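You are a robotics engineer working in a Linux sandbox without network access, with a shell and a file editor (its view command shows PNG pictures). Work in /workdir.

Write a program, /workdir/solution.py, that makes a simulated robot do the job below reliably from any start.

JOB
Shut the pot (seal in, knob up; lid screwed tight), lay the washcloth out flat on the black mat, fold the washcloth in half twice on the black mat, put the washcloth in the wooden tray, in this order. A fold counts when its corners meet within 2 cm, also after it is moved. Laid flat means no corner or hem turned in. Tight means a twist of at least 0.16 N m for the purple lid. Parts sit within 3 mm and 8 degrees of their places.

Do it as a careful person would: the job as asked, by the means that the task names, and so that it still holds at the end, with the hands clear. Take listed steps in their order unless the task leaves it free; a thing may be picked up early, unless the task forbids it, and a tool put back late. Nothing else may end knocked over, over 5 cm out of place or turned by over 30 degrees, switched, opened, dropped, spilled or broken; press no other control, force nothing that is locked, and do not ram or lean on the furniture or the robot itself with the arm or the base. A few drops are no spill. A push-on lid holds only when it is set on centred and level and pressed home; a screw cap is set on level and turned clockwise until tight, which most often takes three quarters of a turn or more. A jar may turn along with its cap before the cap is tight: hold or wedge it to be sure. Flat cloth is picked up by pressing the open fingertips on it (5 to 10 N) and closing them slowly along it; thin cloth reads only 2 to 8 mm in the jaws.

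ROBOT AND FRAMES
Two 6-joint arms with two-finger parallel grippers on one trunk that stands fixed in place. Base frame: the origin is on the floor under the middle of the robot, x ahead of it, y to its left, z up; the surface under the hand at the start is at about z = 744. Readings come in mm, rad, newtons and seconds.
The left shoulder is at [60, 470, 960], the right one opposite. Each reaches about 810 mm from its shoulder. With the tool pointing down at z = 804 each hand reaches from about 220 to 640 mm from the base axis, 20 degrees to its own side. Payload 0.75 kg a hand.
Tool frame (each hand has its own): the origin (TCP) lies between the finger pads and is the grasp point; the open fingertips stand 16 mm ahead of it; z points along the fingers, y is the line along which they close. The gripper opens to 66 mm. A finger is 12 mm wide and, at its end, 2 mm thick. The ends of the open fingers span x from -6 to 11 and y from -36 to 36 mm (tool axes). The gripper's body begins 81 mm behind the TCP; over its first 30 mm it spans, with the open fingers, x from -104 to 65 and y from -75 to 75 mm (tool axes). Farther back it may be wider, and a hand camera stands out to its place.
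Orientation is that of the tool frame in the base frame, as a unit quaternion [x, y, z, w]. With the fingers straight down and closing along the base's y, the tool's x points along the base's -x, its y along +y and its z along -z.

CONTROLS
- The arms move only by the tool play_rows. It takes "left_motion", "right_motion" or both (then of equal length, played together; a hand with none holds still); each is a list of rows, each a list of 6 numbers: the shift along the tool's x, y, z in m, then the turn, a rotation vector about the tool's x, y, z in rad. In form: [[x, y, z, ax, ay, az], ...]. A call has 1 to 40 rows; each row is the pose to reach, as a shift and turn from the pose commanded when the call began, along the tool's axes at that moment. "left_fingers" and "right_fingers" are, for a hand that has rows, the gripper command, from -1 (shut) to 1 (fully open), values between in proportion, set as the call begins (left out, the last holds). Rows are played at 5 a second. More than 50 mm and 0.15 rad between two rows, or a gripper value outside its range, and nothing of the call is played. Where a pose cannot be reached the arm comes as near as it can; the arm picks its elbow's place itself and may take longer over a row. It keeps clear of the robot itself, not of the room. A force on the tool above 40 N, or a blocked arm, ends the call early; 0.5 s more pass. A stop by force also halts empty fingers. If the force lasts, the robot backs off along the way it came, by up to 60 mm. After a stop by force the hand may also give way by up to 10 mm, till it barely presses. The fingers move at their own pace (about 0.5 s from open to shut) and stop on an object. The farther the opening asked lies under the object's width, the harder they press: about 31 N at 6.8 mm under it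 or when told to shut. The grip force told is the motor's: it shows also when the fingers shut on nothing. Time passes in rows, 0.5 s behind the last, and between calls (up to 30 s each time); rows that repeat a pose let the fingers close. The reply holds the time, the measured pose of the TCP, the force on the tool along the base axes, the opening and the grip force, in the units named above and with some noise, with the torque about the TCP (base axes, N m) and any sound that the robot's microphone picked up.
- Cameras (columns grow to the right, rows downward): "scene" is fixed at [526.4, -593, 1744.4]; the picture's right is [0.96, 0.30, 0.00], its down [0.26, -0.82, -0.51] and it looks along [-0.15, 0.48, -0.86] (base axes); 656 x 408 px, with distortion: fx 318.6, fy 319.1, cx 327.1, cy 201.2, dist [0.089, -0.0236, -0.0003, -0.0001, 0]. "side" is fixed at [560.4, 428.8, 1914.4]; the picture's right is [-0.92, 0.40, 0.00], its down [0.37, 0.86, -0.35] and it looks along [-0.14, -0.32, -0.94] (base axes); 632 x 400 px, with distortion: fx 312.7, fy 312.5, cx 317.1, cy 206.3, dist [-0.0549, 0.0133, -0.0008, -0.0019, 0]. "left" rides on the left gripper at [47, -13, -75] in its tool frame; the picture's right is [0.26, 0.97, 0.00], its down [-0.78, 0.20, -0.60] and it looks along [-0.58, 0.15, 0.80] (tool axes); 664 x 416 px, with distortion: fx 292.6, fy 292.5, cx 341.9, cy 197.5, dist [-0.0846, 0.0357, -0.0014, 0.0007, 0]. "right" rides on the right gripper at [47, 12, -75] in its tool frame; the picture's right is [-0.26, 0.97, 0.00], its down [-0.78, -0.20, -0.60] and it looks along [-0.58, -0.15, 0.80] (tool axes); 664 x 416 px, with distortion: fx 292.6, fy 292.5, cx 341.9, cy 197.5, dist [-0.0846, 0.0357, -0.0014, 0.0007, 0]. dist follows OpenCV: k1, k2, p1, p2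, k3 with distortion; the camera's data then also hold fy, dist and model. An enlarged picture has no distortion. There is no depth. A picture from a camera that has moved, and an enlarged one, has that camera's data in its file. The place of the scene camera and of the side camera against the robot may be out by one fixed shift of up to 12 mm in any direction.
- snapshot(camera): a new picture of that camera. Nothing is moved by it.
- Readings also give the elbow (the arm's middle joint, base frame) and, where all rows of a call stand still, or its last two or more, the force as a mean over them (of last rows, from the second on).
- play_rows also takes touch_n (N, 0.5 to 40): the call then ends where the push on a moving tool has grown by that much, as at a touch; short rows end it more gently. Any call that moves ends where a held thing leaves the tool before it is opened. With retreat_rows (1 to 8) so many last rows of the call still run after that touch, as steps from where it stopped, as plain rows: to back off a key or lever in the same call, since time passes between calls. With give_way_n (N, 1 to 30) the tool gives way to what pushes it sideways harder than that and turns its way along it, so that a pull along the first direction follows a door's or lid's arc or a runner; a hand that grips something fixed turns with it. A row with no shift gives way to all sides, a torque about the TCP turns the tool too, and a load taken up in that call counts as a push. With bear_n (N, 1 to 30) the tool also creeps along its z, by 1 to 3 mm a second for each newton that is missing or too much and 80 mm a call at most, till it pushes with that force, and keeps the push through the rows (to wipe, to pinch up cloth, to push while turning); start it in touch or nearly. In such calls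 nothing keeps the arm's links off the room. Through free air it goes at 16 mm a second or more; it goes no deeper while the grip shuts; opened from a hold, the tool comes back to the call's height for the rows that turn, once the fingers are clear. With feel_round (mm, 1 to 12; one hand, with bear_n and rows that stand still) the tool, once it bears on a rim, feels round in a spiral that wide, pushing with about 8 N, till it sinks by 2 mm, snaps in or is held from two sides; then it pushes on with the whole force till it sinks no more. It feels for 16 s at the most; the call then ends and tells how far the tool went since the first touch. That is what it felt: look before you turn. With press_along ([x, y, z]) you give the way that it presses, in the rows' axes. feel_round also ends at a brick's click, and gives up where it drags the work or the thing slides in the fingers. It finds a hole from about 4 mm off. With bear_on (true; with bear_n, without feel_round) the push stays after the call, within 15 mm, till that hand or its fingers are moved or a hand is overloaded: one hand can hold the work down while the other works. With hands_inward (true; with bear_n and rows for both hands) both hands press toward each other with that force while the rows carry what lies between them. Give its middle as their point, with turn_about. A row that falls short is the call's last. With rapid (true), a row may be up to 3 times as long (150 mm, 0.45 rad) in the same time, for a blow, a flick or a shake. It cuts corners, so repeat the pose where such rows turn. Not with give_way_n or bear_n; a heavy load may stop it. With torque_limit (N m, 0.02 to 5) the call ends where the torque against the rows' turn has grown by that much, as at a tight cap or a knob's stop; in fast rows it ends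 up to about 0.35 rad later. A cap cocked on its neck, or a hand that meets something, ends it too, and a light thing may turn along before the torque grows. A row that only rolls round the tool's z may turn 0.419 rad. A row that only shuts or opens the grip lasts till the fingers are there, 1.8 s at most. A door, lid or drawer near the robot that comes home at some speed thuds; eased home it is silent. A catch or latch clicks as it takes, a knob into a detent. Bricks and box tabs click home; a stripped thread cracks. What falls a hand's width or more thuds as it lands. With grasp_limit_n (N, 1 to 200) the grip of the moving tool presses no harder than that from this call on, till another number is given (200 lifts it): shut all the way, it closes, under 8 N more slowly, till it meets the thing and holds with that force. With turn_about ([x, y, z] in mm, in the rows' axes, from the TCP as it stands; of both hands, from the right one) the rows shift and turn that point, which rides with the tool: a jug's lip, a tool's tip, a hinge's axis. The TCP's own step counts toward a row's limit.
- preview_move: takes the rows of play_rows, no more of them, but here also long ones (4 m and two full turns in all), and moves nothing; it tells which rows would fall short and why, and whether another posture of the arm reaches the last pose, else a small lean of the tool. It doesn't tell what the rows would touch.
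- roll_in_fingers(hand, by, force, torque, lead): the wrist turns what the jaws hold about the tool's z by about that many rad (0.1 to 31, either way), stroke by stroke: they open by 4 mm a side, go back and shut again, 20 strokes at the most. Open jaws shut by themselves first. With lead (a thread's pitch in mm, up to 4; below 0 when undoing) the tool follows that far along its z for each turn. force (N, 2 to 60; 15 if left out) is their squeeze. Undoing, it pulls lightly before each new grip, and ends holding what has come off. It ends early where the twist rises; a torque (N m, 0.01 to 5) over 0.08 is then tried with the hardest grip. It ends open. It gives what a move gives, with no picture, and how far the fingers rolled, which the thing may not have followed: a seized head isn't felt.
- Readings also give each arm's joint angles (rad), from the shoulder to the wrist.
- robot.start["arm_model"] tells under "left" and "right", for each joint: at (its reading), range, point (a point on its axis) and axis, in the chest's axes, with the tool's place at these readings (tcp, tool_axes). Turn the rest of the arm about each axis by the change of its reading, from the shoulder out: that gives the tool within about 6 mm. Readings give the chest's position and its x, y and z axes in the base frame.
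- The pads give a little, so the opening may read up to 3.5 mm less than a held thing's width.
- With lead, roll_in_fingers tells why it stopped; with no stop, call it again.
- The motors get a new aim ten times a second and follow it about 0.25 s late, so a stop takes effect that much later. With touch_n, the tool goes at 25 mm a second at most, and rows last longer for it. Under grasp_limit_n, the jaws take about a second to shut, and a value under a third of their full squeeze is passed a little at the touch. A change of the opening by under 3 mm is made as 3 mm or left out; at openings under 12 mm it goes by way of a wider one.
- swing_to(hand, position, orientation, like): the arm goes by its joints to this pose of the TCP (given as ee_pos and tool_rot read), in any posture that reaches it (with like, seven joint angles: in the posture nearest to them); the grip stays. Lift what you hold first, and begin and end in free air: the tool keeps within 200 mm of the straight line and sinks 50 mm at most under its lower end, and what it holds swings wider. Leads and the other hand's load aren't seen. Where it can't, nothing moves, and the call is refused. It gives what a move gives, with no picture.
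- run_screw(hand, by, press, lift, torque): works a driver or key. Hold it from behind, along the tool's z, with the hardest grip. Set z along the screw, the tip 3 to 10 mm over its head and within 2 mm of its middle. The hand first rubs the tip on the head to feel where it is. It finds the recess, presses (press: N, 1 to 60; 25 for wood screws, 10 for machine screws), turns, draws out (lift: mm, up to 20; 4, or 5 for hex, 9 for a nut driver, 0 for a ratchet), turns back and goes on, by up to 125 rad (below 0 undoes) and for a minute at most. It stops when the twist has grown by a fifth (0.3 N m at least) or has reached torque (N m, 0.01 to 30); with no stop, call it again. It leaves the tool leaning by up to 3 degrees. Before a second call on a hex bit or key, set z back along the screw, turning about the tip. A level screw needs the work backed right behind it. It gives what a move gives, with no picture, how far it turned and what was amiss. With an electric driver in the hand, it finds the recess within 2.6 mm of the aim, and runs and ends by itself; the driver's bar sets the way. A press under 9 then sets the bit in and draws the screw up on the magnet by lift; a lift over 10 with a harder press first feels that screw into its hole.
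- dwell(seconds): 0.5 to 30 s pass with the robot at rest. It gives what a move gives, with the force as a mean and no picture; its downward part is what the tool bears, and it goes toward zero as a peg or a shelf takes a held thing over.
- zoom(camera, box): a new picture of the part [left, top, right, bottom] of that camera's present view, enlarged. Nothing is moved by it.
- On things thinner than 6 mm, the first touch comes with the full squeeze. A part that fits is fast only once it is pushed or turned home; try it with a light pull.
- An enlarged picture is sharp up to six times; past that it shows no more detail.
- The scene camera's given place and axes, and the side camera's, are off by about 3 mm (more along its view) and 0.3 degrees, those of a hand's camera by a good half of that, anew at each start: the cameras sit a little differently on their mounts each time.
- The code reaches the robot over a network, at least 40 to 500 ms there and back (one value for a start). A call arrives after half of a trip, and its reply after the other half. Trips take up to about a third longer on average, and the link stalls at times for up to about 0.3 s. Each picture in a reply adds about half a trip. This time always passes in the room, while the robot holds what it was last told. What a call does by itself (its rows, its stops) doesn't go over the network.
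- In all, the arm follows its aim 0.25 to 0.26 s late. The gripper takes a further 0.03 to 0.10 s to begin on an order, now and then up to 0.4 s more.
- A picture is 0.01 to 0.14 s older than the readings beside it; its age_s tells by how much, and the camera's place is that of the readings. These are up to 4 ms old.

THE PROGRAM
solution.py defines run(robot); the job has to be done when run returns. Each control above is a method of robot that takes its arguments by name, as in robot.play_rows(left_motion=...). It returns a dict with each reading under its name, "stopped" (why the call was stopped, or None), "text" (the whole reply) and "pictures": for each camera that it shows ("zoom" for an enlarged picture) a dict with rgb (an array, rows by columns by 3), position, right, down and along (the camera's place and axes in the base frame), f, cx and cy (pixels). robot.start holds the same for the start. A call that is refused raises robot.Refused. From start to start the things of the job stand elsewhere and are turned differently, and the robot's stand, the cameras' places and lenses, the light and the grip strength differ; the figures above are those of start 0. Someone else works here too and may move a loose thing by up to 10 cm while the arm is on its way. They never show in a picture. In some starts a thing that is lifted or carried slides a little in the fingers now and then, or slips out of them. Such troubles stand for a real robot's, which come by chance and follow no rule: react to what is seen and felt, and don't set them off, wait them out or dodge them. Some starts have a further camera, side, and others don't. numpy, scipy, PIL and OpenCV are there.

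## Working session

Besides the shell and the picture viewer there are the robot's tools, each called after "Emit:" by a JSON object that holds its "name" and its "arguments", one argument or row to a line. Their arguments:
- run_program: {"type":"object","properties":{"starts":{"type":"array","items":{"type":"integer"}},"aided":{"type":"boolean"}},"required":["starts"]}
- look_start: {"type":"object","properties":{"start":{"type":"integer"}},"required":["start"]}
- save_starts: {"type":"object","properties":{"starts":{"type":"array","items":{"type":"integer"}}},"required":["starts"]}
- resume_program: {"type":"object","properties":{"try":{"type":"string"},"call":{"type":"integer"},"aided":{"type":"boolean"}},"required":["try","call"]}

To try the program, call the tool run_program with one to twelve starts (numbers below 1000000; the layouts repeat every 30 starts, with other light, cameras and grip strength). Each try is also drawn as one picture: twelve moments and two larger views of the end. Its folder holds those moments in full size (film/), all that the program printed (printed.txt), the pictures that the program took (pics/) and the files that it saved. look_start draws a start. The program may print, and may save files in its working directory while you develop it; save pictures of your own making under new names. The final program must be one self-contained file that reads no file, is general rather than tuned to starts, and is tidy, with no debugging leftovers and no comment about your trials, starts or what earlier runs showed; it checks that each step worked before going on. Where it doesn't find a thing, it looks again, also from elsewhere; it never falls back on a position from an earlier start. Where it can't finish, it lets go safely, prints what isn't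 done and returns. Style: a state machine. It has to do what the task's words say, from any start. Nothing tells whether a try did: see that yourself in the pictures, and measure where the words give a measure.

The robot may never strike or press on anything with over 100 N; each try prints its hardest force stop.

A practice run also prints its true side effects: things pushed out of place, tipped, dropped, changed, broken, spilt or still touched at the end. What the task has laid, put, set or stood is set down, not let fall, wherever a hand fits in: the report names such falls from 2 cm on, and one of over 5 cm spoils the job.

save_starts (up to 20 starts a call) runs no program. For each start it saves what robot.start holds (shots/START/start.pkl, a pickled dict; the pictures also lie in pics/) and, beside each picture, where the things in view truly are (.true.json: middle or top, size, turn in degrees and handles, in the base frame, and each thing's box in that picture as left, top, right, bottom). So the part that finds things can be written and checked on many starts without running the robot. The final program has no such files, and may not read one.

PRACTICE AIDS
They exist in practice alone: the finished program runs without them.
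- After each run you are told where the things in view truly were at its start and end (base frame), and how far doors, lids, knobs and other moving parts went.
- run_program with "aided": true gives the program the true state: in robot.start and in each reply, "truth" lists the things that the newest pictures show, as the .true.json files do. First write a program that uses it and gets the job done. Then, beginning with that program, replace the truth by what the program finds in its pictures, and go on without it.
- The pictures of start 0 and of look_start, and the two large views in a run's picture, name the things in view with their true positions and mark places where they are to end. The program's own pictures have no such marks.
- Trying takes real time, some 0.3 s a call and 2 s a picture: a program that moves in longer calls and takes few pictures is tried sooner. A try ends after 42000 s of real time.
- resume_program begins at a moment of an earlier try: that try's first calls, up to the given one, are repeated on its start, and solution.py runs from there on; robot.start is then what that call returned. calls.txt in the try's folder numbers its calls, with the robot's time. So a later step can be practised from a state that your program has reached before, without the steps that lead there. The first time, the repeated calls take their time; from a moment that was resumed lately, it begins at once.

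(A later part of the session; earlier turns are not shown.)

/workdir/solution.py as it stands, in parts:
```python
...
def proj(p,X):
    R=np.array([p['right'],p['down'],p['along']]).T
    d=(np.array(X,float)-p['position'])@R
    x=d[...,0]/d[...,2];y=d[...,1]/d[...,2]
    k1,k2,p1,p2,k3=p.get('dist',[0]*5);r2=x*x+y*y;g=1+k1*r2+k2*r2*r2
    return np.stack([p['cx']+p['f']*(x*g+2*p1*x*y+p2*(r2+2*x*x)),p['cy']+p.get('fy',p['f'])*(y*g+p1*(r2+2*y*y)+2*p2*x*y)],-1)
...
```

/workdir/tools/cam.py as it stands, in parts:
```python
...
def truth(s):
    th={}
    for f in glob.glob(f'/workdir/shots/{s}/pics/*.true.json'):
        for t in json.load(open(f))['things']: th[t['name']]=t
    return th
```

```bash
cd /workdir
mkdir -p src; cat > src/10_geometry.py <<'E'
"""Shut the pot, spread the washcloth on the mat, fold it twice and lay it in the tray.

Lengths are in mm and angles in rad. Places are in the base frame as the scene camera
shows it; each arm is calibrated into that frame by looking at the mat.
"""
import cv2
import numpy as np
from scipy.optimize import least_squares
from scipy.spatial.transform import Rotation

LEFT, RIGHT = "left", "right"
UP = np.array([0.0, 0.0, 1.0])

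MAT_Z = 744.0
TABLE_Z = 740.0
MAT_HALF = np.array([210.0, 215.0])

FINGER_TIP = 16.0
FULL_OPENING = 66.0


class Trouble(Exception):
    """A step did not work."""


def unit(v):
    v = np.asarray(v, float)
    return v / (np.linalg.norm(v, axis=-1, keepdims=True) + 1e-12)


def length(v):
    return float(np.linalg.norm(v))


def turn(rotation_vector):
    return cv2.Rodrigues(np.asarray(rotation_vector, float))[0]


def rotation_vector(matrix):
    return Rotation.from_matrix(matrix).as_rotvec()


def heading(angle):
    return np.array([np.cos(angle), np.sin(angle)])


def bearing(v):
    return float(np.arctan2(v[1], v[0]))


def across(v):
    return np.stack([-v[..., 1], v[..., 0]], axis=-1)


def wrap(angle, period=2 * np.pi):
    return (angle + period / 2) % period - period / 2


def at_height(xy, z):
    xy = np.asarray(xy, float)[..., :2]
    return np.concatenate([xy, np.broadcast_to(z, xy.shape[:-1])[..., None]], axis=-1)


def tool_axes(yaw, tilt=0.0, towards=None):
    """Fingers down, the camera looking along yaw; the tips then swung out by tilt."""
    towards = yaw if towards is None else towards
    swing = turn(tilt * np.array([np.sin(towards), -np.cos(towards), 0.0]))
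    return swing @ turn(yaw * UP) @ np.diag([-1.0, 1.0, -1.0])


class Pose:
    def __init__(self, p, R):
        self.p = np.array(p, float)
        self.R = np.array(R, float)

    def __matmul__(self, other):
        return Pose(self.p + self.R @ other.p, self.R @ other.R)

    def inverse(self):
        return Pose(-self.R.T @ self.p, self.R.T)

    def shifted(self, shift):
        return Pose(self.p + shift, self.R)

    def twisted(self, twist):
        """Turned about its own origin by twist[:3] and shifted by twist[3:], in base axes."""
        return Pose(self.p + twist[3:], turn(twist[:3]) @ self.R)

    def twist_to(self, other):
        return np.r_[rotation_vector(other.R @ self.R.T), other.p - self.p]

    @property
    def tip(self):
        return self.p + FINGER_TIP * self.R[:, 2]

    @staticmethod
    def with_tip(tip, R):
        return Pose(np.asarray(tip, float) - FINGER_TIP * R[:, 2], R)


E
cat > src/20_picture.py <<'E'
class Picture:
    """A camera picture. Its colours are (blue, green, light) log ratios to the table's."""

    def __init__(self, data, table_colour=None):
        self.rgb = np.asarray(data["rgb"])
        self.pose = Pose(data["position"], np.column_stack([data[k] for k in ("right", "down", "along")]))
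        self.focal = np.array([data["f"], data.get("fy", data["f"])], float)
        self.centre = np.array([data["cx"], data["cy"]], float)
        self.distortion = np.array(data.get("dist", np.zeros(5)), float)
        self.size = np.array(self.rgb.shape[1::-1])
        smooth = cv2.GaussianBlur(self.rgb.astype(np.float32), (0, 0), 0.8) + 3
        red, green, blue = np.log(smooth).transpose(2, 0, 1)
        colour = np.dstack([blue - red, green - (red + blue) / 2, np.log(smooth.mean(axis=2))])
        if table_colour is None:
            lit = colour[colour[..., 2] > np.log(45)]
            table_colour = np.median(lit[lit[:, 0] > np.percentile(lit[:, 0], 98) - 0.15], axis=0)
        self.table_colour = table_colour
        self.colour = (colour - table_colour).astype(np.float32)

    def project(self, points, pose=None):
        """Pixels of base-frame points; far outside the picture for those out of view."""
        pose = pose or self.pose
        local = (np.asarray(points, float) - pose.p) @ pose.R
        depth = np.maximum(local[..., 2], 1e-3)
        x, y = np.clip(local[..., 0] / depth, -2, 2), np.clip(local[..., 1] / depth, -2, 2)
        k1, k2, p1, p2, k3 = self.distortion
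        r2 = x * x + y * y
        gain = np.maximum(1 + r2 * (k1 + r2 * (k2 + r2 * k3)), 0.7)
        bent = np.stack([x * gain + 2 * p1 * x * y + p2 * (r2 + 2 * x * x),
                         y * gain + 2 * p2 * x * y + p1 * (r2 + 2 * y * y)], axis=-1)
        return self.centre + self.focal * bent

    def rays(self, pixels):
        pixels = np.asarray(pixels, float)
        bent = ((pixels - self.centre) / self.focal).reshape(-1, 1, 2)
        straight = cv2.undistortPoints(bent, np.eye(3), self.distortion).reshape(pixels.shape)
        return unit(at_height(straight, 1.0) @ self.pose.R.T)

    def on_plane(self, pixels, z):
        rays = self.rays(pixels)
        return self.pose.p + rays * ((z - self.pose.p[2]) / np.minimum(rays[..., 2:], -1e-3))

    def holds(self, pixels, margin=0):
        return ((pixels >= margin) & (pixels <= self.size - 1 - margin)).all(axis=-1)

    def sample(self, pixels, image=None):
        """Colours at a two-dimensional array of pixels; NaN outside the picture."""
        image = self.colour if image is None else image
        pixels = np.asarray(pixels, np.float32)
        return cv2.remap(image, pixels[..., 0], pixels[..., 1], cv2.INTER_LINEAR, borderValue=(np.nan,) * 4)


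class Plan:
    """A level grid on which pictures are laid out as seen from above."""

    def __init__(self, centre, half, step):
        half = np.broadcast_to(half, 2)
        self.corner = np.asarray(centre, float)[:2] + half
        self.step = float(step)
        self.shape = tuple(np.round(2 * half / step).astype(int) + 1)
        rows, columns = np.indices(self.shape)
        self.xy = self.place(np.dstack([columns, rows]))

    def place(self, cells):
        return self.corner - self.step * np.asarray(cells, float)[..., ::-1]

    def cell(self, xy):
        return ((self.corner - np.asarray(xy, float)[..., :2]) / self.step)[..., ::-1]

    def draw(self, picture, z, image=None):
        return picture.sample(picture.project(at_height(self.xy, z)), image)


def is_table(colour):
    return (colour[..., 0] > -0.15) & (colour[..., 1] > -0.15) & (colour[..., 2] > -0.9)


def is_mat(colour):
    return (np.abs(colour[..., 0] + 0.34) < 0.15) & (np.abs(colour[..., 2] + 0.45) < 0.5)


class Mat:
    def __init__(self, centre, yaw=0.0):
        self.centre = np.asarray(centre, float)
        self.yaw = float(yaw)
        self.axes = np.array([heading(yaw), across(heading(yaw))])

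    def place(self, local):
        return self.centre + np.asarray(local, float) @ self.axes

    def local(self, xy):
        return (np.asarray(xy, float)[..., :2] - self.centre) @ self.axes.T

    def outline(self, per_side=40):
        """Points along the edge and the outward direction at each."""
        along = np.linspace(-0.96, 0.96, per_side)[:, None]
        normals = np.array([[1.0, 0], [-1, 0], [0, 1], [0, -1]])
        points = np.concatenate([(n + along * across(n)) * MAT_HALF for n in normals])
        return self.place(points), np.repeat(normals, per_side, axis=0) @ self.axes

    def match_edge(self, picture, reach):
        """Outline points that show as a step from mat to table within reach pixels."""
        points, outward = self.outline()
        facing = ((picture.pose.p[:2] - points) * outward).sum(axis=1) > 0
        points = at_height(points, np.where(facing, TABLE_Z, MAT_Z))
        pixels = picture.project(points)
        normals = across(unit(picture.project(points + at_height(across(outward), 0.0)) - pixels))
        normals *= np.sign(((picture.project(points + at_height(outward, 0.0)) - pixels) * normals).sum(axis=1))[:, None]
        offsets = np.arange(-reach - 4, reach + 4.1, 0.5)
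        colour = picture.sample(pixels[:, None] + normals[:, None] * offsets[:, None])
        mat, table, blue = is_mat(colour), is_table(colour), colour[..., 0]
        middle = (blue[:, :-16] + blue[:, 16:]) / 2
        before, after = blue[:, 8:-8] - middle, blue[:, 9:-7] - middle
        step = mat[:, :-16] & mat[:, 2:-14] & table[:, 14:-2] & table[:, 16:] & (before <= 0) & (after > 0)
        step &= blue[:, 16:] - blue[:, :-16] > 0.2
        nearest = np.argmin(np.where(step, np.abs(offsets[8:-8]), np.inf), axis=1)
        rows = np.flatnonzero(step.any(axis=1) & picture.holds(pixels, -reach))
        k = nearest[rows]
        offset = offsets[k + 8] + 0.5 * before[rows, k] / (before[rows, k] - after[rows, k])
        return EdgeMatch(picture, points[rows], pixels[rows] + normals[rows] * offset[:, None], normals[rows])


class EdgeMatch:
    def __init__(self, picture, points, pixels, normals):
        self.picture, self.points, self.pixels, self.normals = picture, points, pixels, normals

    def misses(self, pose):
        return ((self.picture.project(self.points, pose) - self.pixels) * self.normals).sum(axis=1)


def robust_fit(misses, spread, start=None, scale=1.0, rounds=6):
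    """Parameters, a priori 0 +- spread, that bring misses(parameters) to 0 but for outliers."""
    spread = np.asarray(spread, float)
    x = np.zeros(len(spread)) if start is None else start / spread
    for _ in range(rounds):
        r = misses(x * spread)
        jacobian = np.column_stack([(misses((x + d) * spread) - r) / 1e-3 for d in 1e-3 * np.eye(len(x))])
        step = np.zeros(len(x))
        for width in (8 * scale, 3 * scale, scale, scale):
            weighted = jacobian.T / (scale ** 2 * (1 + ((r + jacobian @ step) / width) ** 2))
            step = -np.linalg.solve(weighted @ jacobian + np.eye(len(x)), weighted @ r + x)
        x += step
        if np.abs(step).max() < 0.01:
            break
    return x * spread


def find_mat(picture):
    """The mat is the rectangle without table colour that has table colour all round."""
    plan = Plan([550, 0], [600, 700], 5)
    table = is_table(plan.draw(picture, MAT_Z)).astype(np.float32)

    def total(margin):
        size = (np.round((MAT_HALF + margin) / plan.step).astype(int) * 2 + 1)[::-1]
        return cv2.boxFilter(table, -1, tuple(size), normalize=False, borderType=cv2.BORDER_CONSTANT)

    score = total(20) - 2 * total(0) - 0.3 * total(-20)
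    score /= 8 * MAT_HALF.mean() * 20 / plan.step ** 2
    best = np.unravel_index(np.argmax(score), score.shape)
    if score[best] < 0.3:
        return None
    mat = Mat(plan.xy[best])
    for reach in (8, 4):
        match = mat.match_edge(picture, reach)
        if len(match.points) < 50:
            return None
        origin = at_height(mat.centre, 0.0)

        def misses(x):
            motion = Pose(origin + [x[0], x[1], 0], turn(x[2] * UP)) @ Pose(-origin, np.eye(3))
            return match.misses(motion.inverse() @ picture.pose)

        x = robust_fit(misses, [20, 20, 0.05])
        mat = Mat(mat.centre + x[:2], mat.yaw + x[2])
    return mat


E
cat > src/30_arm.py <<'E'
class Arm:
    """One arm: its geometry, its calibration and the play that friction gives its joints."""

    PLAY = np.array([1.2, 10.5, 6.5, 0.8, 3.2, 2.4]) / 1000
    # Joint offsets, sag, shoulder shift, link lengths, and the camera mount's turn and shift.
    SPREAD = np.r_[0.02, 0.015, 0.015, 0.06, 0.06, 0.08, [0.008] * 3, 10, 10, 5, 2.5, 2.5, [0.005] * 3, [1.5] * 3]
    STRETCH = 575.0

    def __init__(self, name, start):
        model = start["arm_model"][name]
        points = np.array(model["point"], float)
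        self.name = name
        self.side = 1.0 if name == LEFT else -1.0
        self.shoulder = np.array(start["chest position"]) + points[1]
        self.upper, self.fore = length(points[3] - points[1]), length(points[5] - points[3])
        self.hand = length(model["tcp"] - points[5])
        self.calibration = np.zeros(len(self.SPREAD))
        self.lag = np.zeros(6)
        self.read(start)
        self.mount = self.reading.inverse() @ Picture(start["pictures"][name]).pose

    def read(self, reply):
        rotation = Rotation.from_quat(reply[self.name + "_tool_rot"]).as_matrix()
        self.reading = Pose(reply[self.name + "_ee_pos"], rotation)
        self.opening = reply[self.name + "_opening"]
        self.force = np.array(reply.get(self.name + "_mean force", reply[self.name + "_force"]))
        self.moment = np.array(reply[self.name + "_moment"])

    @property
    def pose(self):
        return self.true_pose(self.reading)

    def wrist(self, pose):
        return pose.p - self.hand * pose.R[:, 2]

    def joints(self, pose):
        """The six joint axes, and a point on each, with the tool at this pose."""
        wrist = self.wrist(pose)
        span = wrist - self.shoulder
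        pitch = unit([-span[1], span[0], 0.0])
        distance = min(length(span), self.upper + self.fore - 1)
        bend = np.arccos((self.upper ** 2 + distance ** 2 - self.fore ** 2) / (2 * self.upper * distance))
        elbow = self.shoulder + self.upper * turn(-bend * pitch) @ unit(span)
        forearm = unit(wrist - elbow)
        axes = np.array([UP, pitch, pitch, forearm, unit(np.cross(forearm, pose.R[:, 2])), pose.R[:, 2]])
        return axes, np.array([self.shoulder, self.shoulder, elbow, wrist, wrist, wrist])

    def jacobian(self, pose):
        axes, points = self.joints(pose)
        return np.hstack([axes, np.cross(axes, pose.p - points)]).T

    def true_pose(self, reading, calibration=None, joints=None):
        x = self.calibration if calibration is None else calibration
        axes, points = joints or self.joints(reading)
        load = (points[3] + reading.p) / 2
        levers = (np.cross(load - points, -UP) * axes).sum(axis=1) / 400
        angles = x[:6] + np.array([0, x[6], x[7], x[8], x[8], 0]) * levers
        p, R = reading.p, reading.R
        for axis, point, angle in zip(axes[::-1], points[::-1], angles[::-1]):
            joint = turn(axis * angle)
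            p, R = point + joint @ (p - point), joint @ R
        return Pose(p + x[9:12] + x[12] * unit(points[2] - points[1]) + x[13] * axes[3], R)

    def reading_for(self, pose):
        reading = pose
        for _ in range(3):
            reading = reading @ self.true_pose(reading).inverse() @ pose
        return reading

    def true_mount(self, calibration=None):
        x = self.calibration if calibration is None else calibration
        return self.mount.twisted(x[14:20])

    def place_picture(self, picture):
        """Gives a picture from this hand its calibrated pose."""
        if not hasattr(picture, "reading"):
            picture.reading = picture.pose @ self.mount.inverse()
        picture.tool = self.true_pose(picture.reading)
        picture.pose = picture.tool @ self.true_mount()

    def calibrate(self, pictures, mat, reaches):
        """Fits the calibration to the mat's edges; returns how many edge points agree."""
        joints = [self.joints(picture.reading) for picture in pictures]
        for reach in reaches:
            matches = [mat.match_edge(picture, reach) for picture in pictures]

            def misses(x):
                mount = self.true_mount(x)
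                return np.concatenate([match.misses(self.true_pose(match.picture.reading, x, j) @ mount)
                                       for match, j in zip(matches, joints)])

            self.calibration = robust_fit(misses, self.SPREAD, self.calibration, max(1.5, reach / 8), rounds=3)
            for picture in pictures:
                self.place_picture(picture)
        errors = np.abs(misses(self.calibration))
        log("calibrate", self.name, len(errors), (errors < 1.5).sum(), np.median(errors).round(2), np.degrees(self.calibration[:9]), self.calibration[9:14], np.degrees(self.calibration[14:17]), self.calibration[17:])  # DEV
        return int((errors < 1.5).sum())

    def reaches(self, pose, stretch=None):
        axes, points = self.joints(pose)
        span = points[3] - self.shoulder
        roll = np.arccos(np.clip(axes[4] @ pose.R[:, 1], -1, 1))
        bend = np.arccos(axes[3] @ axes[5])
        return (length(span) < (stretch or self.STRETCH) and length(span[:2]) > 150
                and 0.3 < bend < 2.05 and roll < 2.8 and axes[4] @ axes[1] > 0.3)

    def azimuth(self, point):
        return bearing(np.asarray(point)[:2] - self.shoulder[:2])

    def rows(self, poses):
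        """Rows that lead through these poses, with each joint's play taken up."""
        command = self.reading.twisted(self.jacobian(self.reading) @ self.lag)
        previous, lag, rows, lags = self.reading, self.lag, [], []
        for pose in poses:
            reading = self.reading_for(pose)
            jacobian = self.jacobian(reading)
            change = np.linalg.lstsq(jacobian, previous.twist_to(reading), rcond=None)[0]
            lag = np.clip(lag + change * self.PLAY / 0.0006, -self.PLAY, self.PLAY)
            row = command.inverse() @ reading.twisted(jacobian @ lag)
            rows.append(np.r_[row.p / 1000, rotation_vector(row.R)].round(5).tolist())
            lags.append(lag)
            previous = reading
        return rows, lags


class Rig:
    """The robot: calibrated moves and pictures."""

    def __init__(self, robot):
        self.robot = robot
        self.left, self.right = Arm(LEFT, robot.start), Arm(RIGHT, robot.start)
        self.arms = (self.left, self.right)
        self.first = {name: Picture(data) for name, data in robot.start["pictures"].items()}
        self.fixed = {name: picture.pose for name, picture in self.first.items() if name not in (LEFT, RIGHT)}
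        self.reply = robot.start

    def other(self, arm):
        return self.right if arm is self.left else self.left

    def call(self, control, **arguments):
        try:
            self.reply = getattr(self.robot, control)(**arguments)
        except self.robot.Refused as refusal:
            raise Trouble(f"{control} was refused: {refusal}") from refusal
        note_reply(control, arguments, self.reply)  # DEV
        if LEFT + "_ee_pos" in self.reply:
            for arm in self.arms:
                arm.read(self.reply)
        return self.reply

    def play(self, paths, openings=None, **options):
        """Plays a pose a row for each arm in paths; returns why it stopped early, if it did."""
        count = max(len(path) for path in paths.values())
        for first in range(0, count, 40):
            arguments, lags = dict(options), {}
            for arm, path in paths.items():
                poses = (path + path[-1:] * (count - len(path)))[first:first + 40]
                arguments[arm.name + "_motion"], lags[arm] = arm.rows(poses)
                if openings and arm in openings:
                    arguments[arm.name + "_fingers"] = float(np.clip(2 * openings[arm] / FULL_OPENING - 1, -1, 1))
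            stopped = self.call("play_rows", **arguments)["stopped"]
            for arm in paths:
                arm.lag = lags[arm][-1]
            if stopped:
                return stopped
        return None

    def move(self, goals, speed=170.0, rest=0, **options):
        """Leads each arm in straight legs through its goal or list of goals, all in step."""
        legs = {arm: [arm.pose] + (goal if isinstance(goal, list) else [goal]) for arm, goal in goals.items()}
        count = max(len(stops) for stops in legs.values())
        paths = {arm: [] for arm in goals}
        for k in range(1, count):
            starts = {arm: stops[min(k - 1, len(stops) - 1)] for arm, stops in legs.items()}
            twists = {arm: starts[arm].twist_to(stops[min(k, len(stops) - 1)]) for arm, stops in legs.items()}
            rows = max(max(length(t[3:]) / (speed / 5), length(t[:3]) / 0.12) for t in twists.values())
            rows = max(1, int(np.ceil(rows)))
            for arm in goals:
                paths[arm] += [starts[arm].twisted(twists[arm] * i / rows) for i in range(1, rows + 1)]
        return self.play({arm: path + path[-1:] * rest for arm, path in paths.items()}, **options)

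    def still(self, arms, rows=1, openings=None, **options):
        """Rows that stand still, to work the fingers or to bear on something."""
        for arm in arms:
            options[arm.name + "_motion"] = [[0.0] * 6] * rows
            if openings and arm in openings:
                options[arm.name + "_fingers"] = float(np.clip(2 * openings[arm] / FULL_OPENING - 1, -1, 1))
        return self.call("play_rows", **options)["stopped"]

    def look(self, camera, box=None):
        """A picture, enlarged if a box is given, with its calibrated pose."""
        if box is None:
            data = self.call("snapshot", camera=camera)["pictures"][camera]
        else:
            data = self.call("zoom", camera=camera, box=[int(round(v)) for v in box])["pictures"]["zoom"]
        picture = Picture(data, self.first[camera].table_colour)
        if camera in self.fixed:
            picture.pose = self.fixed[camera]
        else:
            getattr(self, camera).place_picture(picture)
        note_picture(camera, picture)  # DEV
        return picture

    def look_at(self, camera, points):
        """The part of a camera's view that holds these points, enlarged."""
        first = self.first[camera]
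        if camera in self.fixed:
            pose = self.fixed[camera]
        else:
            pose = getattr(self, camera).pose @ getattr(self, camera).true_mount()
        pixels = np.clip(first.project(points, pose), 0, first.size)
        low, high = pixels.min(axis=0), pixels.max(axis=0)
        if (high - low).min() < 12:
            return self.look(camera)
        return self.look(camera, np.r_[low, high])


E
cat > src/dev.py <<'E'
import pickle, time, io, traceback  # DEV
np.set_printoptions(precision=1, suppress=True, linewidth=220)  # DEV
_DEV = dict(calls=0, t=0.0, truth={}, f=None, quiet=False, t0=time.time())  # DEV
TRUTH = _DEV['truth']  # DEV
def log(*a):  # DEV
    if _DEV['quiet']: print(*a); return  # DEV
    if _DEV['f'] is None: _DEV['f'] = open('log.txt', 'w')  # DEV
    a = [round(float(x), 2) if isinstance(x, (float, np.floating)) else x for x in a]  # DEV
    print('[%d %.0fs]' % (_DEV['calls'], _DEV['t']), *a, file=_DEV['f'], flush=True)  # DEV
def note_reply(control, args, r):  # DEV
    _DEV['calls'] += 1; _DEV['t'] = r.get('time', _DEV['t'])  # DEV
    for t in r.get('truth') or []: TRUTH[t['name']] = t  # DEV
    if r.get('stopped'): log('   stopped:', r['stopped'])  # DEV
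    extra = {k: v for k, v in r.items() if not (k in ('stopped', 'text', 'time', 'truth', 'pictures', 'taken') or k.startswith(('left_', 'right_', 'chest')) or 'joints allow' in k or 'of its own' in k)}  # DEV
    if extra: log('   told:', extra)  # DEV
def note_picture(camera, p):  # DEV
    d = {k: v for k, v in vars(p).items() if k not in ('rgb', 'colour')}  # DEV
    d = {k: (v.p, v.R) if isinstance(v, Pose) else v for k, v in d.items()}  # DEV
    p.number = _DEV['calls']  # DEV
    _DEV.setdefault('pics', {})[_DEV['calls']] = dict(d, camera=camera, truth=dict(TRUTH), sum=int(p.rgb.sum()))  # DEV
def keep(name, value):  # DEV
    pickle.dump(value, open(name + '.pkl', 'wb'))  # DEV
def dump(name, rgb):  # DEV
    if not _DEV['quiet']: cv2.imwrite('d%03d_%s.jpg' % (_DEV['calls'], name), np.nan_to_num(rgb).astype(np.uint8)[..., ::-1])  # DEV
def finish_dev():  # DEV
    keep('pics', _DEV.get('pics', {})); log('real seconds', time.time() - _DEV['t0'])  # DEV
E
cat > mk <<'E'
#!/bin/bash
# dev build: core + the given experiment files
cd /workdir; cat src/10_geometry.py src/dev.py src/[2-8]*.py "$@" > solution.py; python3 -m py_compile solution.py
E
cat > /tmp/t.py <<'E'
import sys; sys.path.insert(0,'/workdir'); sys.path.insert(0,'/workdir/tools')
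from solution import *; import solution as S; from cam import truth
S._DEV['quiet']=True
for s in range(50):
    d=pickle.load(open(f'shots/{s}/start.pkl','rb')); T=truth(s); o=[]
    for c in('scene','side'):
        p=Picture(d['pictures'][c]); m=find_mat(p)
        o.append(None if m is None else (m.centre-T['black mat']['top'][:2],round(np.degrees(m.yaw),1).item(),len(m.match_edge(p,3).points)))
    print(s,*o,[Picture(d['pictures'][c]).table_colour.round(2).tolist()[0].__round__(2) for c in('scene','side','left','right')])
for s in (0,3,8,14):
    D=pickle.load(open(f'runs/005_start{s}/cal.pkl','rb')); st=pickle.load(open(f'shots/{s}/start.pkl','rb'))
    mat=find_mat(Picture(st['pictures']['scene']))
    for h in(LEFT,RIGHT):
        a=Arm(h,st); tc=Picture(st['pictures'][h]).table_colour
        P=[Picture(d['pic'],tc) for d in D['data'] if d['h']==h]
        for p in P:a.place_picture(p)
        t=time.time(); a.calibrate(P[:6],mat,(50,25,10,5)); c6=a.calibration; t=time.time()-t
        a.calibrate(P,mat,(10,5))
        e=np.array([a.true_pose(p.reading,c6).twist_to(a.true_pose(p.reading)) for p in P]); print('   6 vs all',t,np.degrees(e[:,:3]).std(0),e[:,3:].mean(0),e[:,3:].std(0))
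E
./mk; python3 /tmp/t.py | sed 's/array//g'
```

```text
0 (([-10.1,  -0.8]), 0.5, 154) (([ 3.6, -4.9]), -0.0, 145) [0.33, 0.32, 0.41, 0.38]
1 (([ 4.4, 10.2]), 0.2, 156) (([-0.9,  1.7]), -0.1, 141) [0.28, 0.33, 0.38, 0.25]
2 (([3.3, 2.6]), -0.3, 138) (([ 5.4, -6.9]), 0.1, 152) [0.39, 0.46, 0.41, 0.42]
3 (([-0.7,  7.6]), 0.1, 160) (([-6.7,  0.3]), 0.1, 159) [0.22, 0.19, 0.22, 0.2]
4 (([-1.5, -4.3]), 0.2, 157) (([ 1.2, -3.2]), 0.1, 157) [0.27, 0.26, 0.32, 0.33]
5 (([-12.6, -10.8]), -0.1, 146) (([-9.5, -3.4]), -0.2, 153) [0.3, 0.22, 0.27, 0.27]
6 (([ 4.2, -9.2]), -0.0, 138) (([-4.4, -6.1]), 0.1, 147) [0.36, 0.37, 0.35, 0.29]
7 (([ 1.6, 15.2]), 0.0, 124) (([4.2, 7.2]), 0.0, 152) [0.31, 0.3, 0.37, 0.33]
8 (([-4.3,  2.2]), -0.3, 95) (([-5. ,  7.7]), 0.1, 139) [0.29, 0.2, 0.2, 0.23]
9 (([ 3.2, -4. ]), -0.2, 123) (([-3. , -2.6]), 0.1, 135) [0.26, 0.31, 0.29, 0.3]
10 (([-3.4, 10.3]), -0.1, 156) (([-2.7,  5. ]), 0.2, 151) [0.34, 0.28, 0.32, 0.3]
11 (([-6.5,  5.4]), 0.1, 136) (([-5.8,  3.3]), 0.2, 129) [0.33, 0.27, 0.29, 0.32]
12 (([-9.3,  8. ]), 0.5, 152) (([-7.1,  3.3]), 0.2, 141) [0.44, 0.24, 0.14, 0.28]
13 (([-1.6, -2.1]), -0.1, 159) (([-2.4,  0.6]), 0.2, 141) [0.27, 0.29, 0.27, 0.35]
14 (([ 6.5, -8.2]), -0.0, 141) (([-7.5, -0.1]), -0.2, 138) [0.38, 0.38, 0.35, 0.33]
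15 (([-2.1, -7.8]), 0.4, 158) (([-1.5, -3.6]), 0.3, 149) [0.24, 0.25, 0.38, 0.39]
16 (([2.3, 7.3]), 0.1, 158) (([  0.2, -10.3]), 0.3, 125) [0.3, 0.42, 0.41, 0.3]
17 (([  5.7, -11.5]), 0.1, 155) (([ 0.6, -6.3]), -0.2, 153) [0.38, 0.33, 0.31, 0.31]
18 (([  0.1, -20.2]), -0.1, 114) (([-0.7,  5.4]), 0.3, 158) [0.3, 0.32, 0.28, 0.32]
19 (([-3.5,  6.5]), 0.3, 126) (([-2.3,  2. ]), 0.4, 140) [0.48, 0.38, 0.41, 0.37]
20 (([-1.5, -4.8]), 0.1, 159) (([-0.6, -2.9]), -0.2, 150) [0.25, 0.24, 0.28, 0.32]
21 (([ 1.7, -5.4]), 0.4, 151) (([-2. , -6.1]), 0.0, 141) [0.37, 0.2, 0.34, 0.32]
22 (([ 2.5, -5. ]), 0.1, 150) (([ 1.9, -8.8]), 0.2, 148) [0.38, 0.43, 0.3, 0.28]
23 (([-4.9,  7.5]), -0.1, 136) (([-9.3, -1.5]), 0.1, 150) [0.41, 0.35, 0.41, 0.39]
24 (([-9.8,  0.2]), 0.2, 148) (([-6. , -5.5]), 0.0, 153) [0.3, 0.26, 0.37, 0.35]
25 (([-6.2,  2.3]), -0.1, 158) (([-8.1,  0.1]), 0.2, 153) [0.3, 0.3, 0.28, 0.31]
26 (([ 2.7, -3.9]), -0.1, 157) (([2.6, 8. ]), -0.0, 146) [0.18, 0.29, 0.31, 0.29]
27 (([-1.4,  0. ]), -0.4, 134) (([-3. ,  4.2]), -0.2, 129) [0.42, 0.45, 0.37, 0.35]
28 (([5.5, 2.3]), -0.0, 158) (([ 1.5, -3.8]), -0.4, 148) [0.32, 0.31, 0.34, 0.36]
29 (([ 5.5, -1.3]), 0.2, 158) (([-0.3, -4.8]), 0.0, 152) [0.26, 0.29, 0.22, 0.24]
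30 (([-5.8,  4.1]), 0.1, 159) (([-5. ,  2.1]), 0.0, 136) [0.2, 0.26, 0.22, 0.24]
31 (([-4.,  6.]), -0.2, 157) (([-9.5, -5.1]), 0.0, 142) [0.35, 0.33, 0.32, 0.31]
32 (([ 1.6, -1.3]), -0.1, 153) (([-6.4,  0.2]), -0.0, 154) [0.36, 0.36, 0.39, 0.4]
33 (([2.2, 7.3]), -0.1, 158) (([1.8, 2.5]), -0.0, 153) [0.33, 0.32, 0.34, 0.33]
34 (([ 8. , -4.9]), 0.0, 137) (([-3.2, -4.5]), 0.1, 152) [0.32, 0.3, 0.34, 0.31]
35 (([-6.3,  4. ]), 0.0, 155) (([-9.5, -4.2]), 0.1, 156) [0.36, 0.34, 0.32, 0.36]
36 (([-0.9,  8.4]), 0.1, 158) (([-4.2,  1.4]), 0.3, 135) [0.28, 0.3, 0.37, 0.36]
37 (([-4.1,  1.1]), -0.3, 118) (([2.3, 8.7]), -0.2, 149) [0.27, 0.25, 0.2, 0.09]
38 (([-4.7, -6.7]), -0.3, 147) (([-3.3,  0.5]), -0.3, 142) [0.32, 0.38, 0.32, 0.34]
39 (([  2.1, -10.1]), -0.1, 120) (([-0.4, -6.1]), -0.1, 152) [0.28, 0.24, 0.24, 0.33]
40 (([-3.9,  5.8]), 0.2, 158) (([5.6, 9.2]), -0.3, 134) [0.27, 0.29, 0.2, 0.28]
41 (([-0.9, -1.6]), 0.0, 139) (([ 6.8, -6.7]), 0.2, 151) [0.22, 0.15, 0.26, 0.29]
42 (([10.2,  8.4]), -0.1, 157) (([1.6, 5.5]), 0.2, 153) [0.34, 0.28, 0.34, 0.35]
43 (([2.2, 8.4]), 0.1, 159) (([0.3, 4.2]), 0.2, 150) [0.25, 0.36, 0.26, 0.26]
44 (([-1.6,  7.8]), -0.4, 143) (([ 1.8, 11.9]), 0.1, 160) [0.35, 0.26, 0.33, 0.31]
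45 (([ 7.8, 10.2]), -0.3, 158) (([ 2.6, -5.1]), -0.2, 141) [0.34, 0.33, 0.35, 0.32]
46 (([ 0.8, -0.1]), -0.1, 158) (([-6.9, -6.5]), -0.2, 152) [0.36, 0.33, 0.35, 0.28]
47 (([0.1, 1.1]), 0.4, 142) (([-0.3, -6.5]), -0.3, 155) [0.24, 0.29, 0.29, 0.38]
48 (([-1.3,  2.1]), 0.2, 160) (([-3.4, -6.4]), -0.1, 154) [0.28, 0.22, 0.29, 0.3]
49 (([ 5.7, 12.2]), 0.1, 148) (([5.2, 4. ]), -0.1, 152) [0.21, 0.2, 0.21, 0.19]
calibrate left 364 364 0.16 [ 0.4  0.1 -0.5  0.1 -1.9 -3.3  0.  -0.   0.1] [-26.2  -3.5   0.6   1.    1.6] [-0.   0.1 -0. ] [ 0.9  0.1 -0.8]
calibrate left 1394 1394 0.21 [ 0.6  0.2 -0.9 -0.1 -1.4 -3.1 -0.  -0.1 -0.2] [-25.8  -3.3  -3.    2.6   1.4] [-0.3 -0.2  0. ] [ 2.3 -1.3 -1.3]
   6 vs all 0.18751287460327148 [0.1 0.  0. ] [ 1.2  0.5 -0.9] [0.4 0.3 0.2]
calibrate right 457 457 0.18 [ 1.   0.1  0.3 -1.7 -3.8 -1.2 -0.  -0.4 -0.1] [-21.9  -6.2  -0.1   3.2   1.7] [-0.1 -0.1 -0. ] [ 1.2  0.5 -0.3]
calibrate right 1797 1794 0.23 [ 1.1  0.  -0.2 -2.  -3.2 -1.   0.  -0.5 -0.2] [-23.3  -6.2  -4.    3.7   1.7] [-0.1 -0.3 -0. ] [ 1.2  0.3 -0.8]
   6 vs all 0.19777655601501465 [0.1 0.1 0.1] [-0.8  0.4 -1.4] [0.2 0.3 0.2]
calibrate left 364 364 0.12 [ 0.8  0.3 -0.6 -2.7 -2.  -2.4 -0.  -0.3 -0.3] [-13.1  11.4  -1.6   0.7  -0.5] [ 0.1 -0.1 -0.1] [-1.5  1.8  1.6]
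calibrate left 1574 1574 0.19 [ 1.   0.1 -0.4 -2.7 -1.8 -2.1 -0.  -0.3 -0.6] [-15.4  11.3  -2.4   2.7   2.3] [ 0.1 -0.1 -0. ] [-1.3  1.5  1.9]
   6 vs all 0.18606233596801758 [0. 0. 0.] [ 1.1 -0.1  1.2] [0.6 0.7 0.4]
calibrate right 656 656 0.18 [-0.6  0.1 -0.3  2.8 -1.  -6.6  0.   0.1 -0.1] [-8.5 -3.3  1.8  2.9  4.1] [ 0.  -0.3 -0.1] [ 1.   1.7 -1.5]
calibrate right 2007 2007 0.2 [-0.7 -0.3  0.2  2.8 -0.9 -6.7  0.2 -0.4 -0.9] [-6.5  0.2 -0.2  2.8  2.8] [-0.1 -0.3 -0.1] [ 2.8  2.1 -2. ]
   6 vs all 0.19381356239318848 [0.  0.1 0. ] [ 0.9  1.5 -0.2] [0.5 0.3 0.2]
calibrate left 343 343 0.12 [-0.9  0.1  0.2  1.9  1.  -1.3 -0.1 -0.  -0. ] [ 1.7  6.3 -0.1  1.7  0.8] [ 0.1 -0.1 -0.1] [-0.2  1.5  0.1]
calibrate left 1497 1496 0.18 [-0.9 -0.1  0.1  1.9  1.5 -1.3  0.  -0.1 -0.3] [ 1.7  6.4 -1.8  2.7  1.3] [ 0.  -0.3 -0. ] [0.2 1.  1.4]
   6 vs all 0.18506217002868652 [0. 0. 0.] [ 0.5 -0.2  1. ] [0.2 0.3 0.2]
calibrate right 377 377 0.11 [-1.5 -0.4  0.1  3.4  1.4 -3.5 -0.  -0.1 -0.1] [-4.9  0.9  1.6  0.3  1.4] [-0.2  0.1  0. ] [ 2.3 -1.2 -0.2]
calibrate right 1561 1561 0.2 [-1.4 -0.5  0.3  3.4  1.4 -3.4  0.1 -0.4 -0.3] [-5.1  0.3 -0.9  1.2  1.1] [-0.2 -0.   0. ] [ 2.3 -1.2 -1.5]
   6 vs all 0.1627211570739746 [0. 0. 0.] [-0.4 -0.2 -1.9] [0.1 0.2 0.2]
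calibrate left 353 353 0.12 [ 0.   0.4 -0.1 -0.3 -0.5  4.8 -0.2 -0.1 -0. ] [ 1.8 -4.8  0.5  0.8  2.2] [ 0.  -0.3  0. ] [-2.   1.  -0.1]
calibrate left 1506 1506 0.19 [ 0.1 -0.  -0.2 -0.4  0.2  4.9  0.1 -0.3 -0.6] [ 2.2 -4.9 -2.5  3.1  1.9] [ 0.  -0.5  0. ] [-2.   0.6  1.4]
   6 vs all 0.1846776008605957 [0.1 0.1 0. ] [0.8 0.1 1.5] [0.5 0.4 0.4]
calibrate right 457 457 0.13 [ 1.3 -0.2  0.  -4.2  0.3  2.7  0.2 -0.3 -0.1] [ 4.2 -8.8 -2.2  3.5  1.5] [-0.1 -0.   0. ] [ 0.9 -0.1  0.1]
calibrate right 1860 1860 0.19 [ 1.2  0.3 -0.3 -4.   0.3  2.6 -0.1 -0.1 -0.5] [ 3.9 -9.7 -1.7  3.5  1.7] [ 0.1 -0.  -0. ] [ 0.7  0.7 -0.9]
   6 vs all 0.16598844528198242 [0. 0. 0.] [ 0.5 -0.1 -0.9] [0.2 0.2 0.1]
```

```bash
cd /workdir; cat > src/40_survey.py <<'E'
def within_reach(arm, pose):
    """The pose, drawn in towards the shoulder as far as it needs to be."""
    for _ in range(40):
        if length(arm.wrist(pose) - arm.shoulder) < arm.STRETCH - 15:
            break
        pose = pose.shifted(-10 * at_height(heading(arm.azimuth(pose.p)), 0.0))
    return pose


def rest_pose(arm):
    return Pose(arm.shoulder + [230, -arm.side * 30, 60], tool_axes(-arm.side * 0.15))


def park(rig, arms=None):
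    """Up first, then back beside the shoulder, where no view of the table is blocked."""
    goals = {}
    for arm in arms or rig.arms:
        here = arm.pose
        goals[arm] = [within_reach(arm, Pose(at_height(here.p, max(here.p[2], 880)), here.R)), rest_pose(arm)]
    rig.move(goals, speed=200)


# Places from the mat's middle (y to the arm's own side), height, yaw and tilt in degrees.
SURVEY_VIEWS = ((-200, 330, 990, -50, -15), (-200, 150, 1010, -25, -10), (-230, 150, 900, 10, 15),
                (-60, 160, 890, -50, 30), (20, 230, 960, -115, 20), (-120, 260, 930, -80, 0))


def calibrate_arms(rig, mat):
    pictures = {arm: [] for arm in rig.arms}
    for x, y, z, yaw, tilt in SURVEY_VIEWS:
        goals = {}
        for arm in rig.arms:
            place = at_height(mat.place([x, arm.side * y]), z)
            axes = tool_axes(arm.side * np.radians(yaw), np.radians(tilt), arm.azimuth(place))
            goals[arm] = within_reach(arm, Pose(place, axes))
        rig.move(goals, speed=200, rest=2)
        for arm in rig.arms:
            pictures[arm].append(rig.look(arm.name))
    return all([arm.calibrate(pictures[arm], mat, (60, 40, 20, 10, 5)) > 150 for arm in rig.arms])


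E
cat > exp/base.py <<'E'
def begin(robot):
    rig=Rig(robot); note_reply('start',{},robot.start); _DEV['calls']=0
    mat=find_mat(rig.first['scene']); calibrate_arms(rig,mat); park(rig)
    rig.off=np.r_[mat.centre-TRUTH['black mat']['top'][:2],0] if TRUTH else np.zeros(3)
    return rig,mat
def corners(rig): return np.array(TRUTH['washcloth']['own_corners'])+rig.off
def st(tag,*arms):
    for a in arms: log(tag,a.name,'tip',a.pose.tip,'F',a.force,'open',a.opening)
def see(rig,centre,half=230,zs=(744,),cams=('scene','side')):
    box=np.array([[centre[0]+a*half,centre[1]+b*half,z] for a in(-1,1) for b in(-1,1) for z in zs])
    P=[rig.look_at(c,box) for c in cams]
    if TRUTH: log('cloth',corners(rig).tolist().__repr__() if 0 else corners(rig).round(0).astype(int).tolist(),'open',TRUTH['washcloth']['lies_open'],'top',TRUTH['washcloth']['top_z'])
    return P
def lean(arm,tip,yaw,stretch=555):
    for t in np.radians(np.arange(0,46,3)):
        s=1 if np.cos(yaw-arm.azimuth(tip))>0 else -1
        P=Pose.with_tip(tip,tool_axes(yaw,s*t))
        if length(arm.wrist(P)-arm.shoulder)<stretch: break
    return P
def pinch(rig,goals,opening=40,force=6,limit=None):
    rig.move({a:[P.shifted([0,0,70]),P.shifted([0,0,12])] for a,P in goals.items()},openings={a:opening for a in goals},rest=1)
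    st('over',*goals)
    for a in goals:
        rig.still([a],8,bear_n=force,press_along=(a.pose.R.T@-UP).tolist()); st('bear',a)
        kw={} if limit is None else dict(grasp_limit_n=limit)
        rig.still([a],6,{a:0},bear_n=force,press_along=(a.pose.R.T@-UP).tolist(),**kw); st('shut',a)
E
cat > exp/c1.py <<'E'
def run(robot):
  try:
    rig,mat=begin(robot); L,R=rig.arms
    C=corners(rig); c=np.array(TRUTH['washcloth']['centre'])+rig.off
    see(rig,c,140)
    d=unit((c-C[3])[:2]); tip=at_height(C[3][:2]+12*d,742)
    pinch(rig,{L:lean(L,tip,0.0)},opening=40,limit=30)
    rig.look('left'); see(rig,c,140)
    P=L.pose
    rig.move({L:P.shifted([0,0,40])},speed=80); st('up',L); rig.look('left')
    H=Pose(at_height(mat.place([-100,100]),1130),tool_axes(-0.7,0.4))
    rig.move({L:[within_reach(L,Pose(at_height(c,1120),tool_axes(0,.3))),within_reach(L,H)]},rest=8); st('hang',L)
    see(rig,L.pose.p,120,(760,1130)); rig.look('left'); log(time.time()-_DEV['t0'])
    A=lean(L,at_height(mat.place([-60,-100]),1100),-0.9); B=lean(L,at_height(mat.place([-60,190]),765),-0.6)
    rig.move({L:within_reach(L,A)},rest=4); 
    rig.move({L:B},speed=120,rest=2); see(rig,mat.centre)
    rig.still([L],3,{L:40}); park(rig,[L]); see(rig,mat.centre)
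  finally: finish_dev()
E
./mk exp/base.py exp/c1.py
```

```text
(no output)
```

Emit:
{"name": "run_program", "arguments": {
  "starts": [0,8],
  "aided": true
}}

```text
start 0: the program ran to its end; ended at 58 s after 41 calls; force stops 0; side effects: none; picture: runs/007_start0/film.png
truly, at the start (base frame, mm): body butter pot middle [329.0, 371.0, 766.0], turned -95.0 degrees; white seal middle [410.0, 619.0, 746.0], turned 43.0 degrees; purple lid middle [315.0, 464.0, 750.0], turned -130.0 degrees; washcloth middle [557.0, 480.0, 757.0], its own corners [[566.0, 472.0, 741.0], [602.0, 387.0, 741.0], [498.0, 544.0, 741.0], [534.0, 624.0, 746.0]], 30% lying open; black mat top [490.0, 50.0, 744.0], turned -90.0 degrees; cloth tray top [495.0, -363.0, 746.0], turned -90.0 degrees
truly, at the end (base frame, mm): body butter pot middle [329.0, 371.0, 766.0], turned -95.0 degrees; white seal middle [410.0, 619.0, 746.0], turned 43.0 degrees; purple lid middle [315.0, 464.0, 750.0], turned -130.0 degrees; washcloth middle [431.0, 104.0, 755.0], its own corners [[418.0, 49.0, 748.0], [414.0, -73.0, 745.0], [402.0, 184.0, 745.0], [437.0, 257.0, 754.0]], 42% lying open; black mat top [490.0, 50.0, 744.0], turned -90.0 degrees; cloth tray top [495.0, -363.0, 746.0], turned -90.0 degrees; wooden tray middle [495.0, -363.0, 754.0], turned -90.0 degrees

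start 8: the program ran to its end; ended at 52 s after 41 calls; force stops 0; side effects: none; picture: runs/007_start8/film.png
truly, at the start (base frame, mm): body butter pot middle [383.0, 267.0, 766.0], turned -100.0 degrees; white seal middle [280.0, 385.0, 746.0], turned -117.0 degrees; purple lid middle [347.0, 530.0, 750.0], turned -71.0 degrees; washcloth middle [474.0, 392.0, 758.0], its own corners [[512.0, 395.0, 743.0], [551.0, 297.0, 748.0], [422.0, 443.0, 741.0], [424.0, 530.0, 748.0]], 29% lying open; black mat top [440.0, 0.0, 744.0], turned -90.0 degrees; cloth tray top [482.0, -371.0, 746.0], turned -93.0 degrees
truly, at the end (base frame, mm): body butter pot middle [383.0, 267.0, 766.0], turned -100.0 degrees; white seal middle [280.0, 385.0, 746.0], turned -117.0 degrees; purple lid middle [347.0, 530.0, 750.0], turned -71.0 degrees; washcloth middle [356.0, 5.0, 761.0], its own corners [[410.0, 9.0, 745.0], [353.0, -62.0, 745.0], [441.0, -39.0, 761.0], [369.0, 171.0, 745.0]], 36% lying open; black mat top [440.0, 0.0, 744.0], turned -90.0 degrees; cloth tray top [482.0, -371.0, 746.0], turned -93.0 degrees; wooden tray middle [482.0, -371.0, 754.0], turned -93.0 degrees
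```

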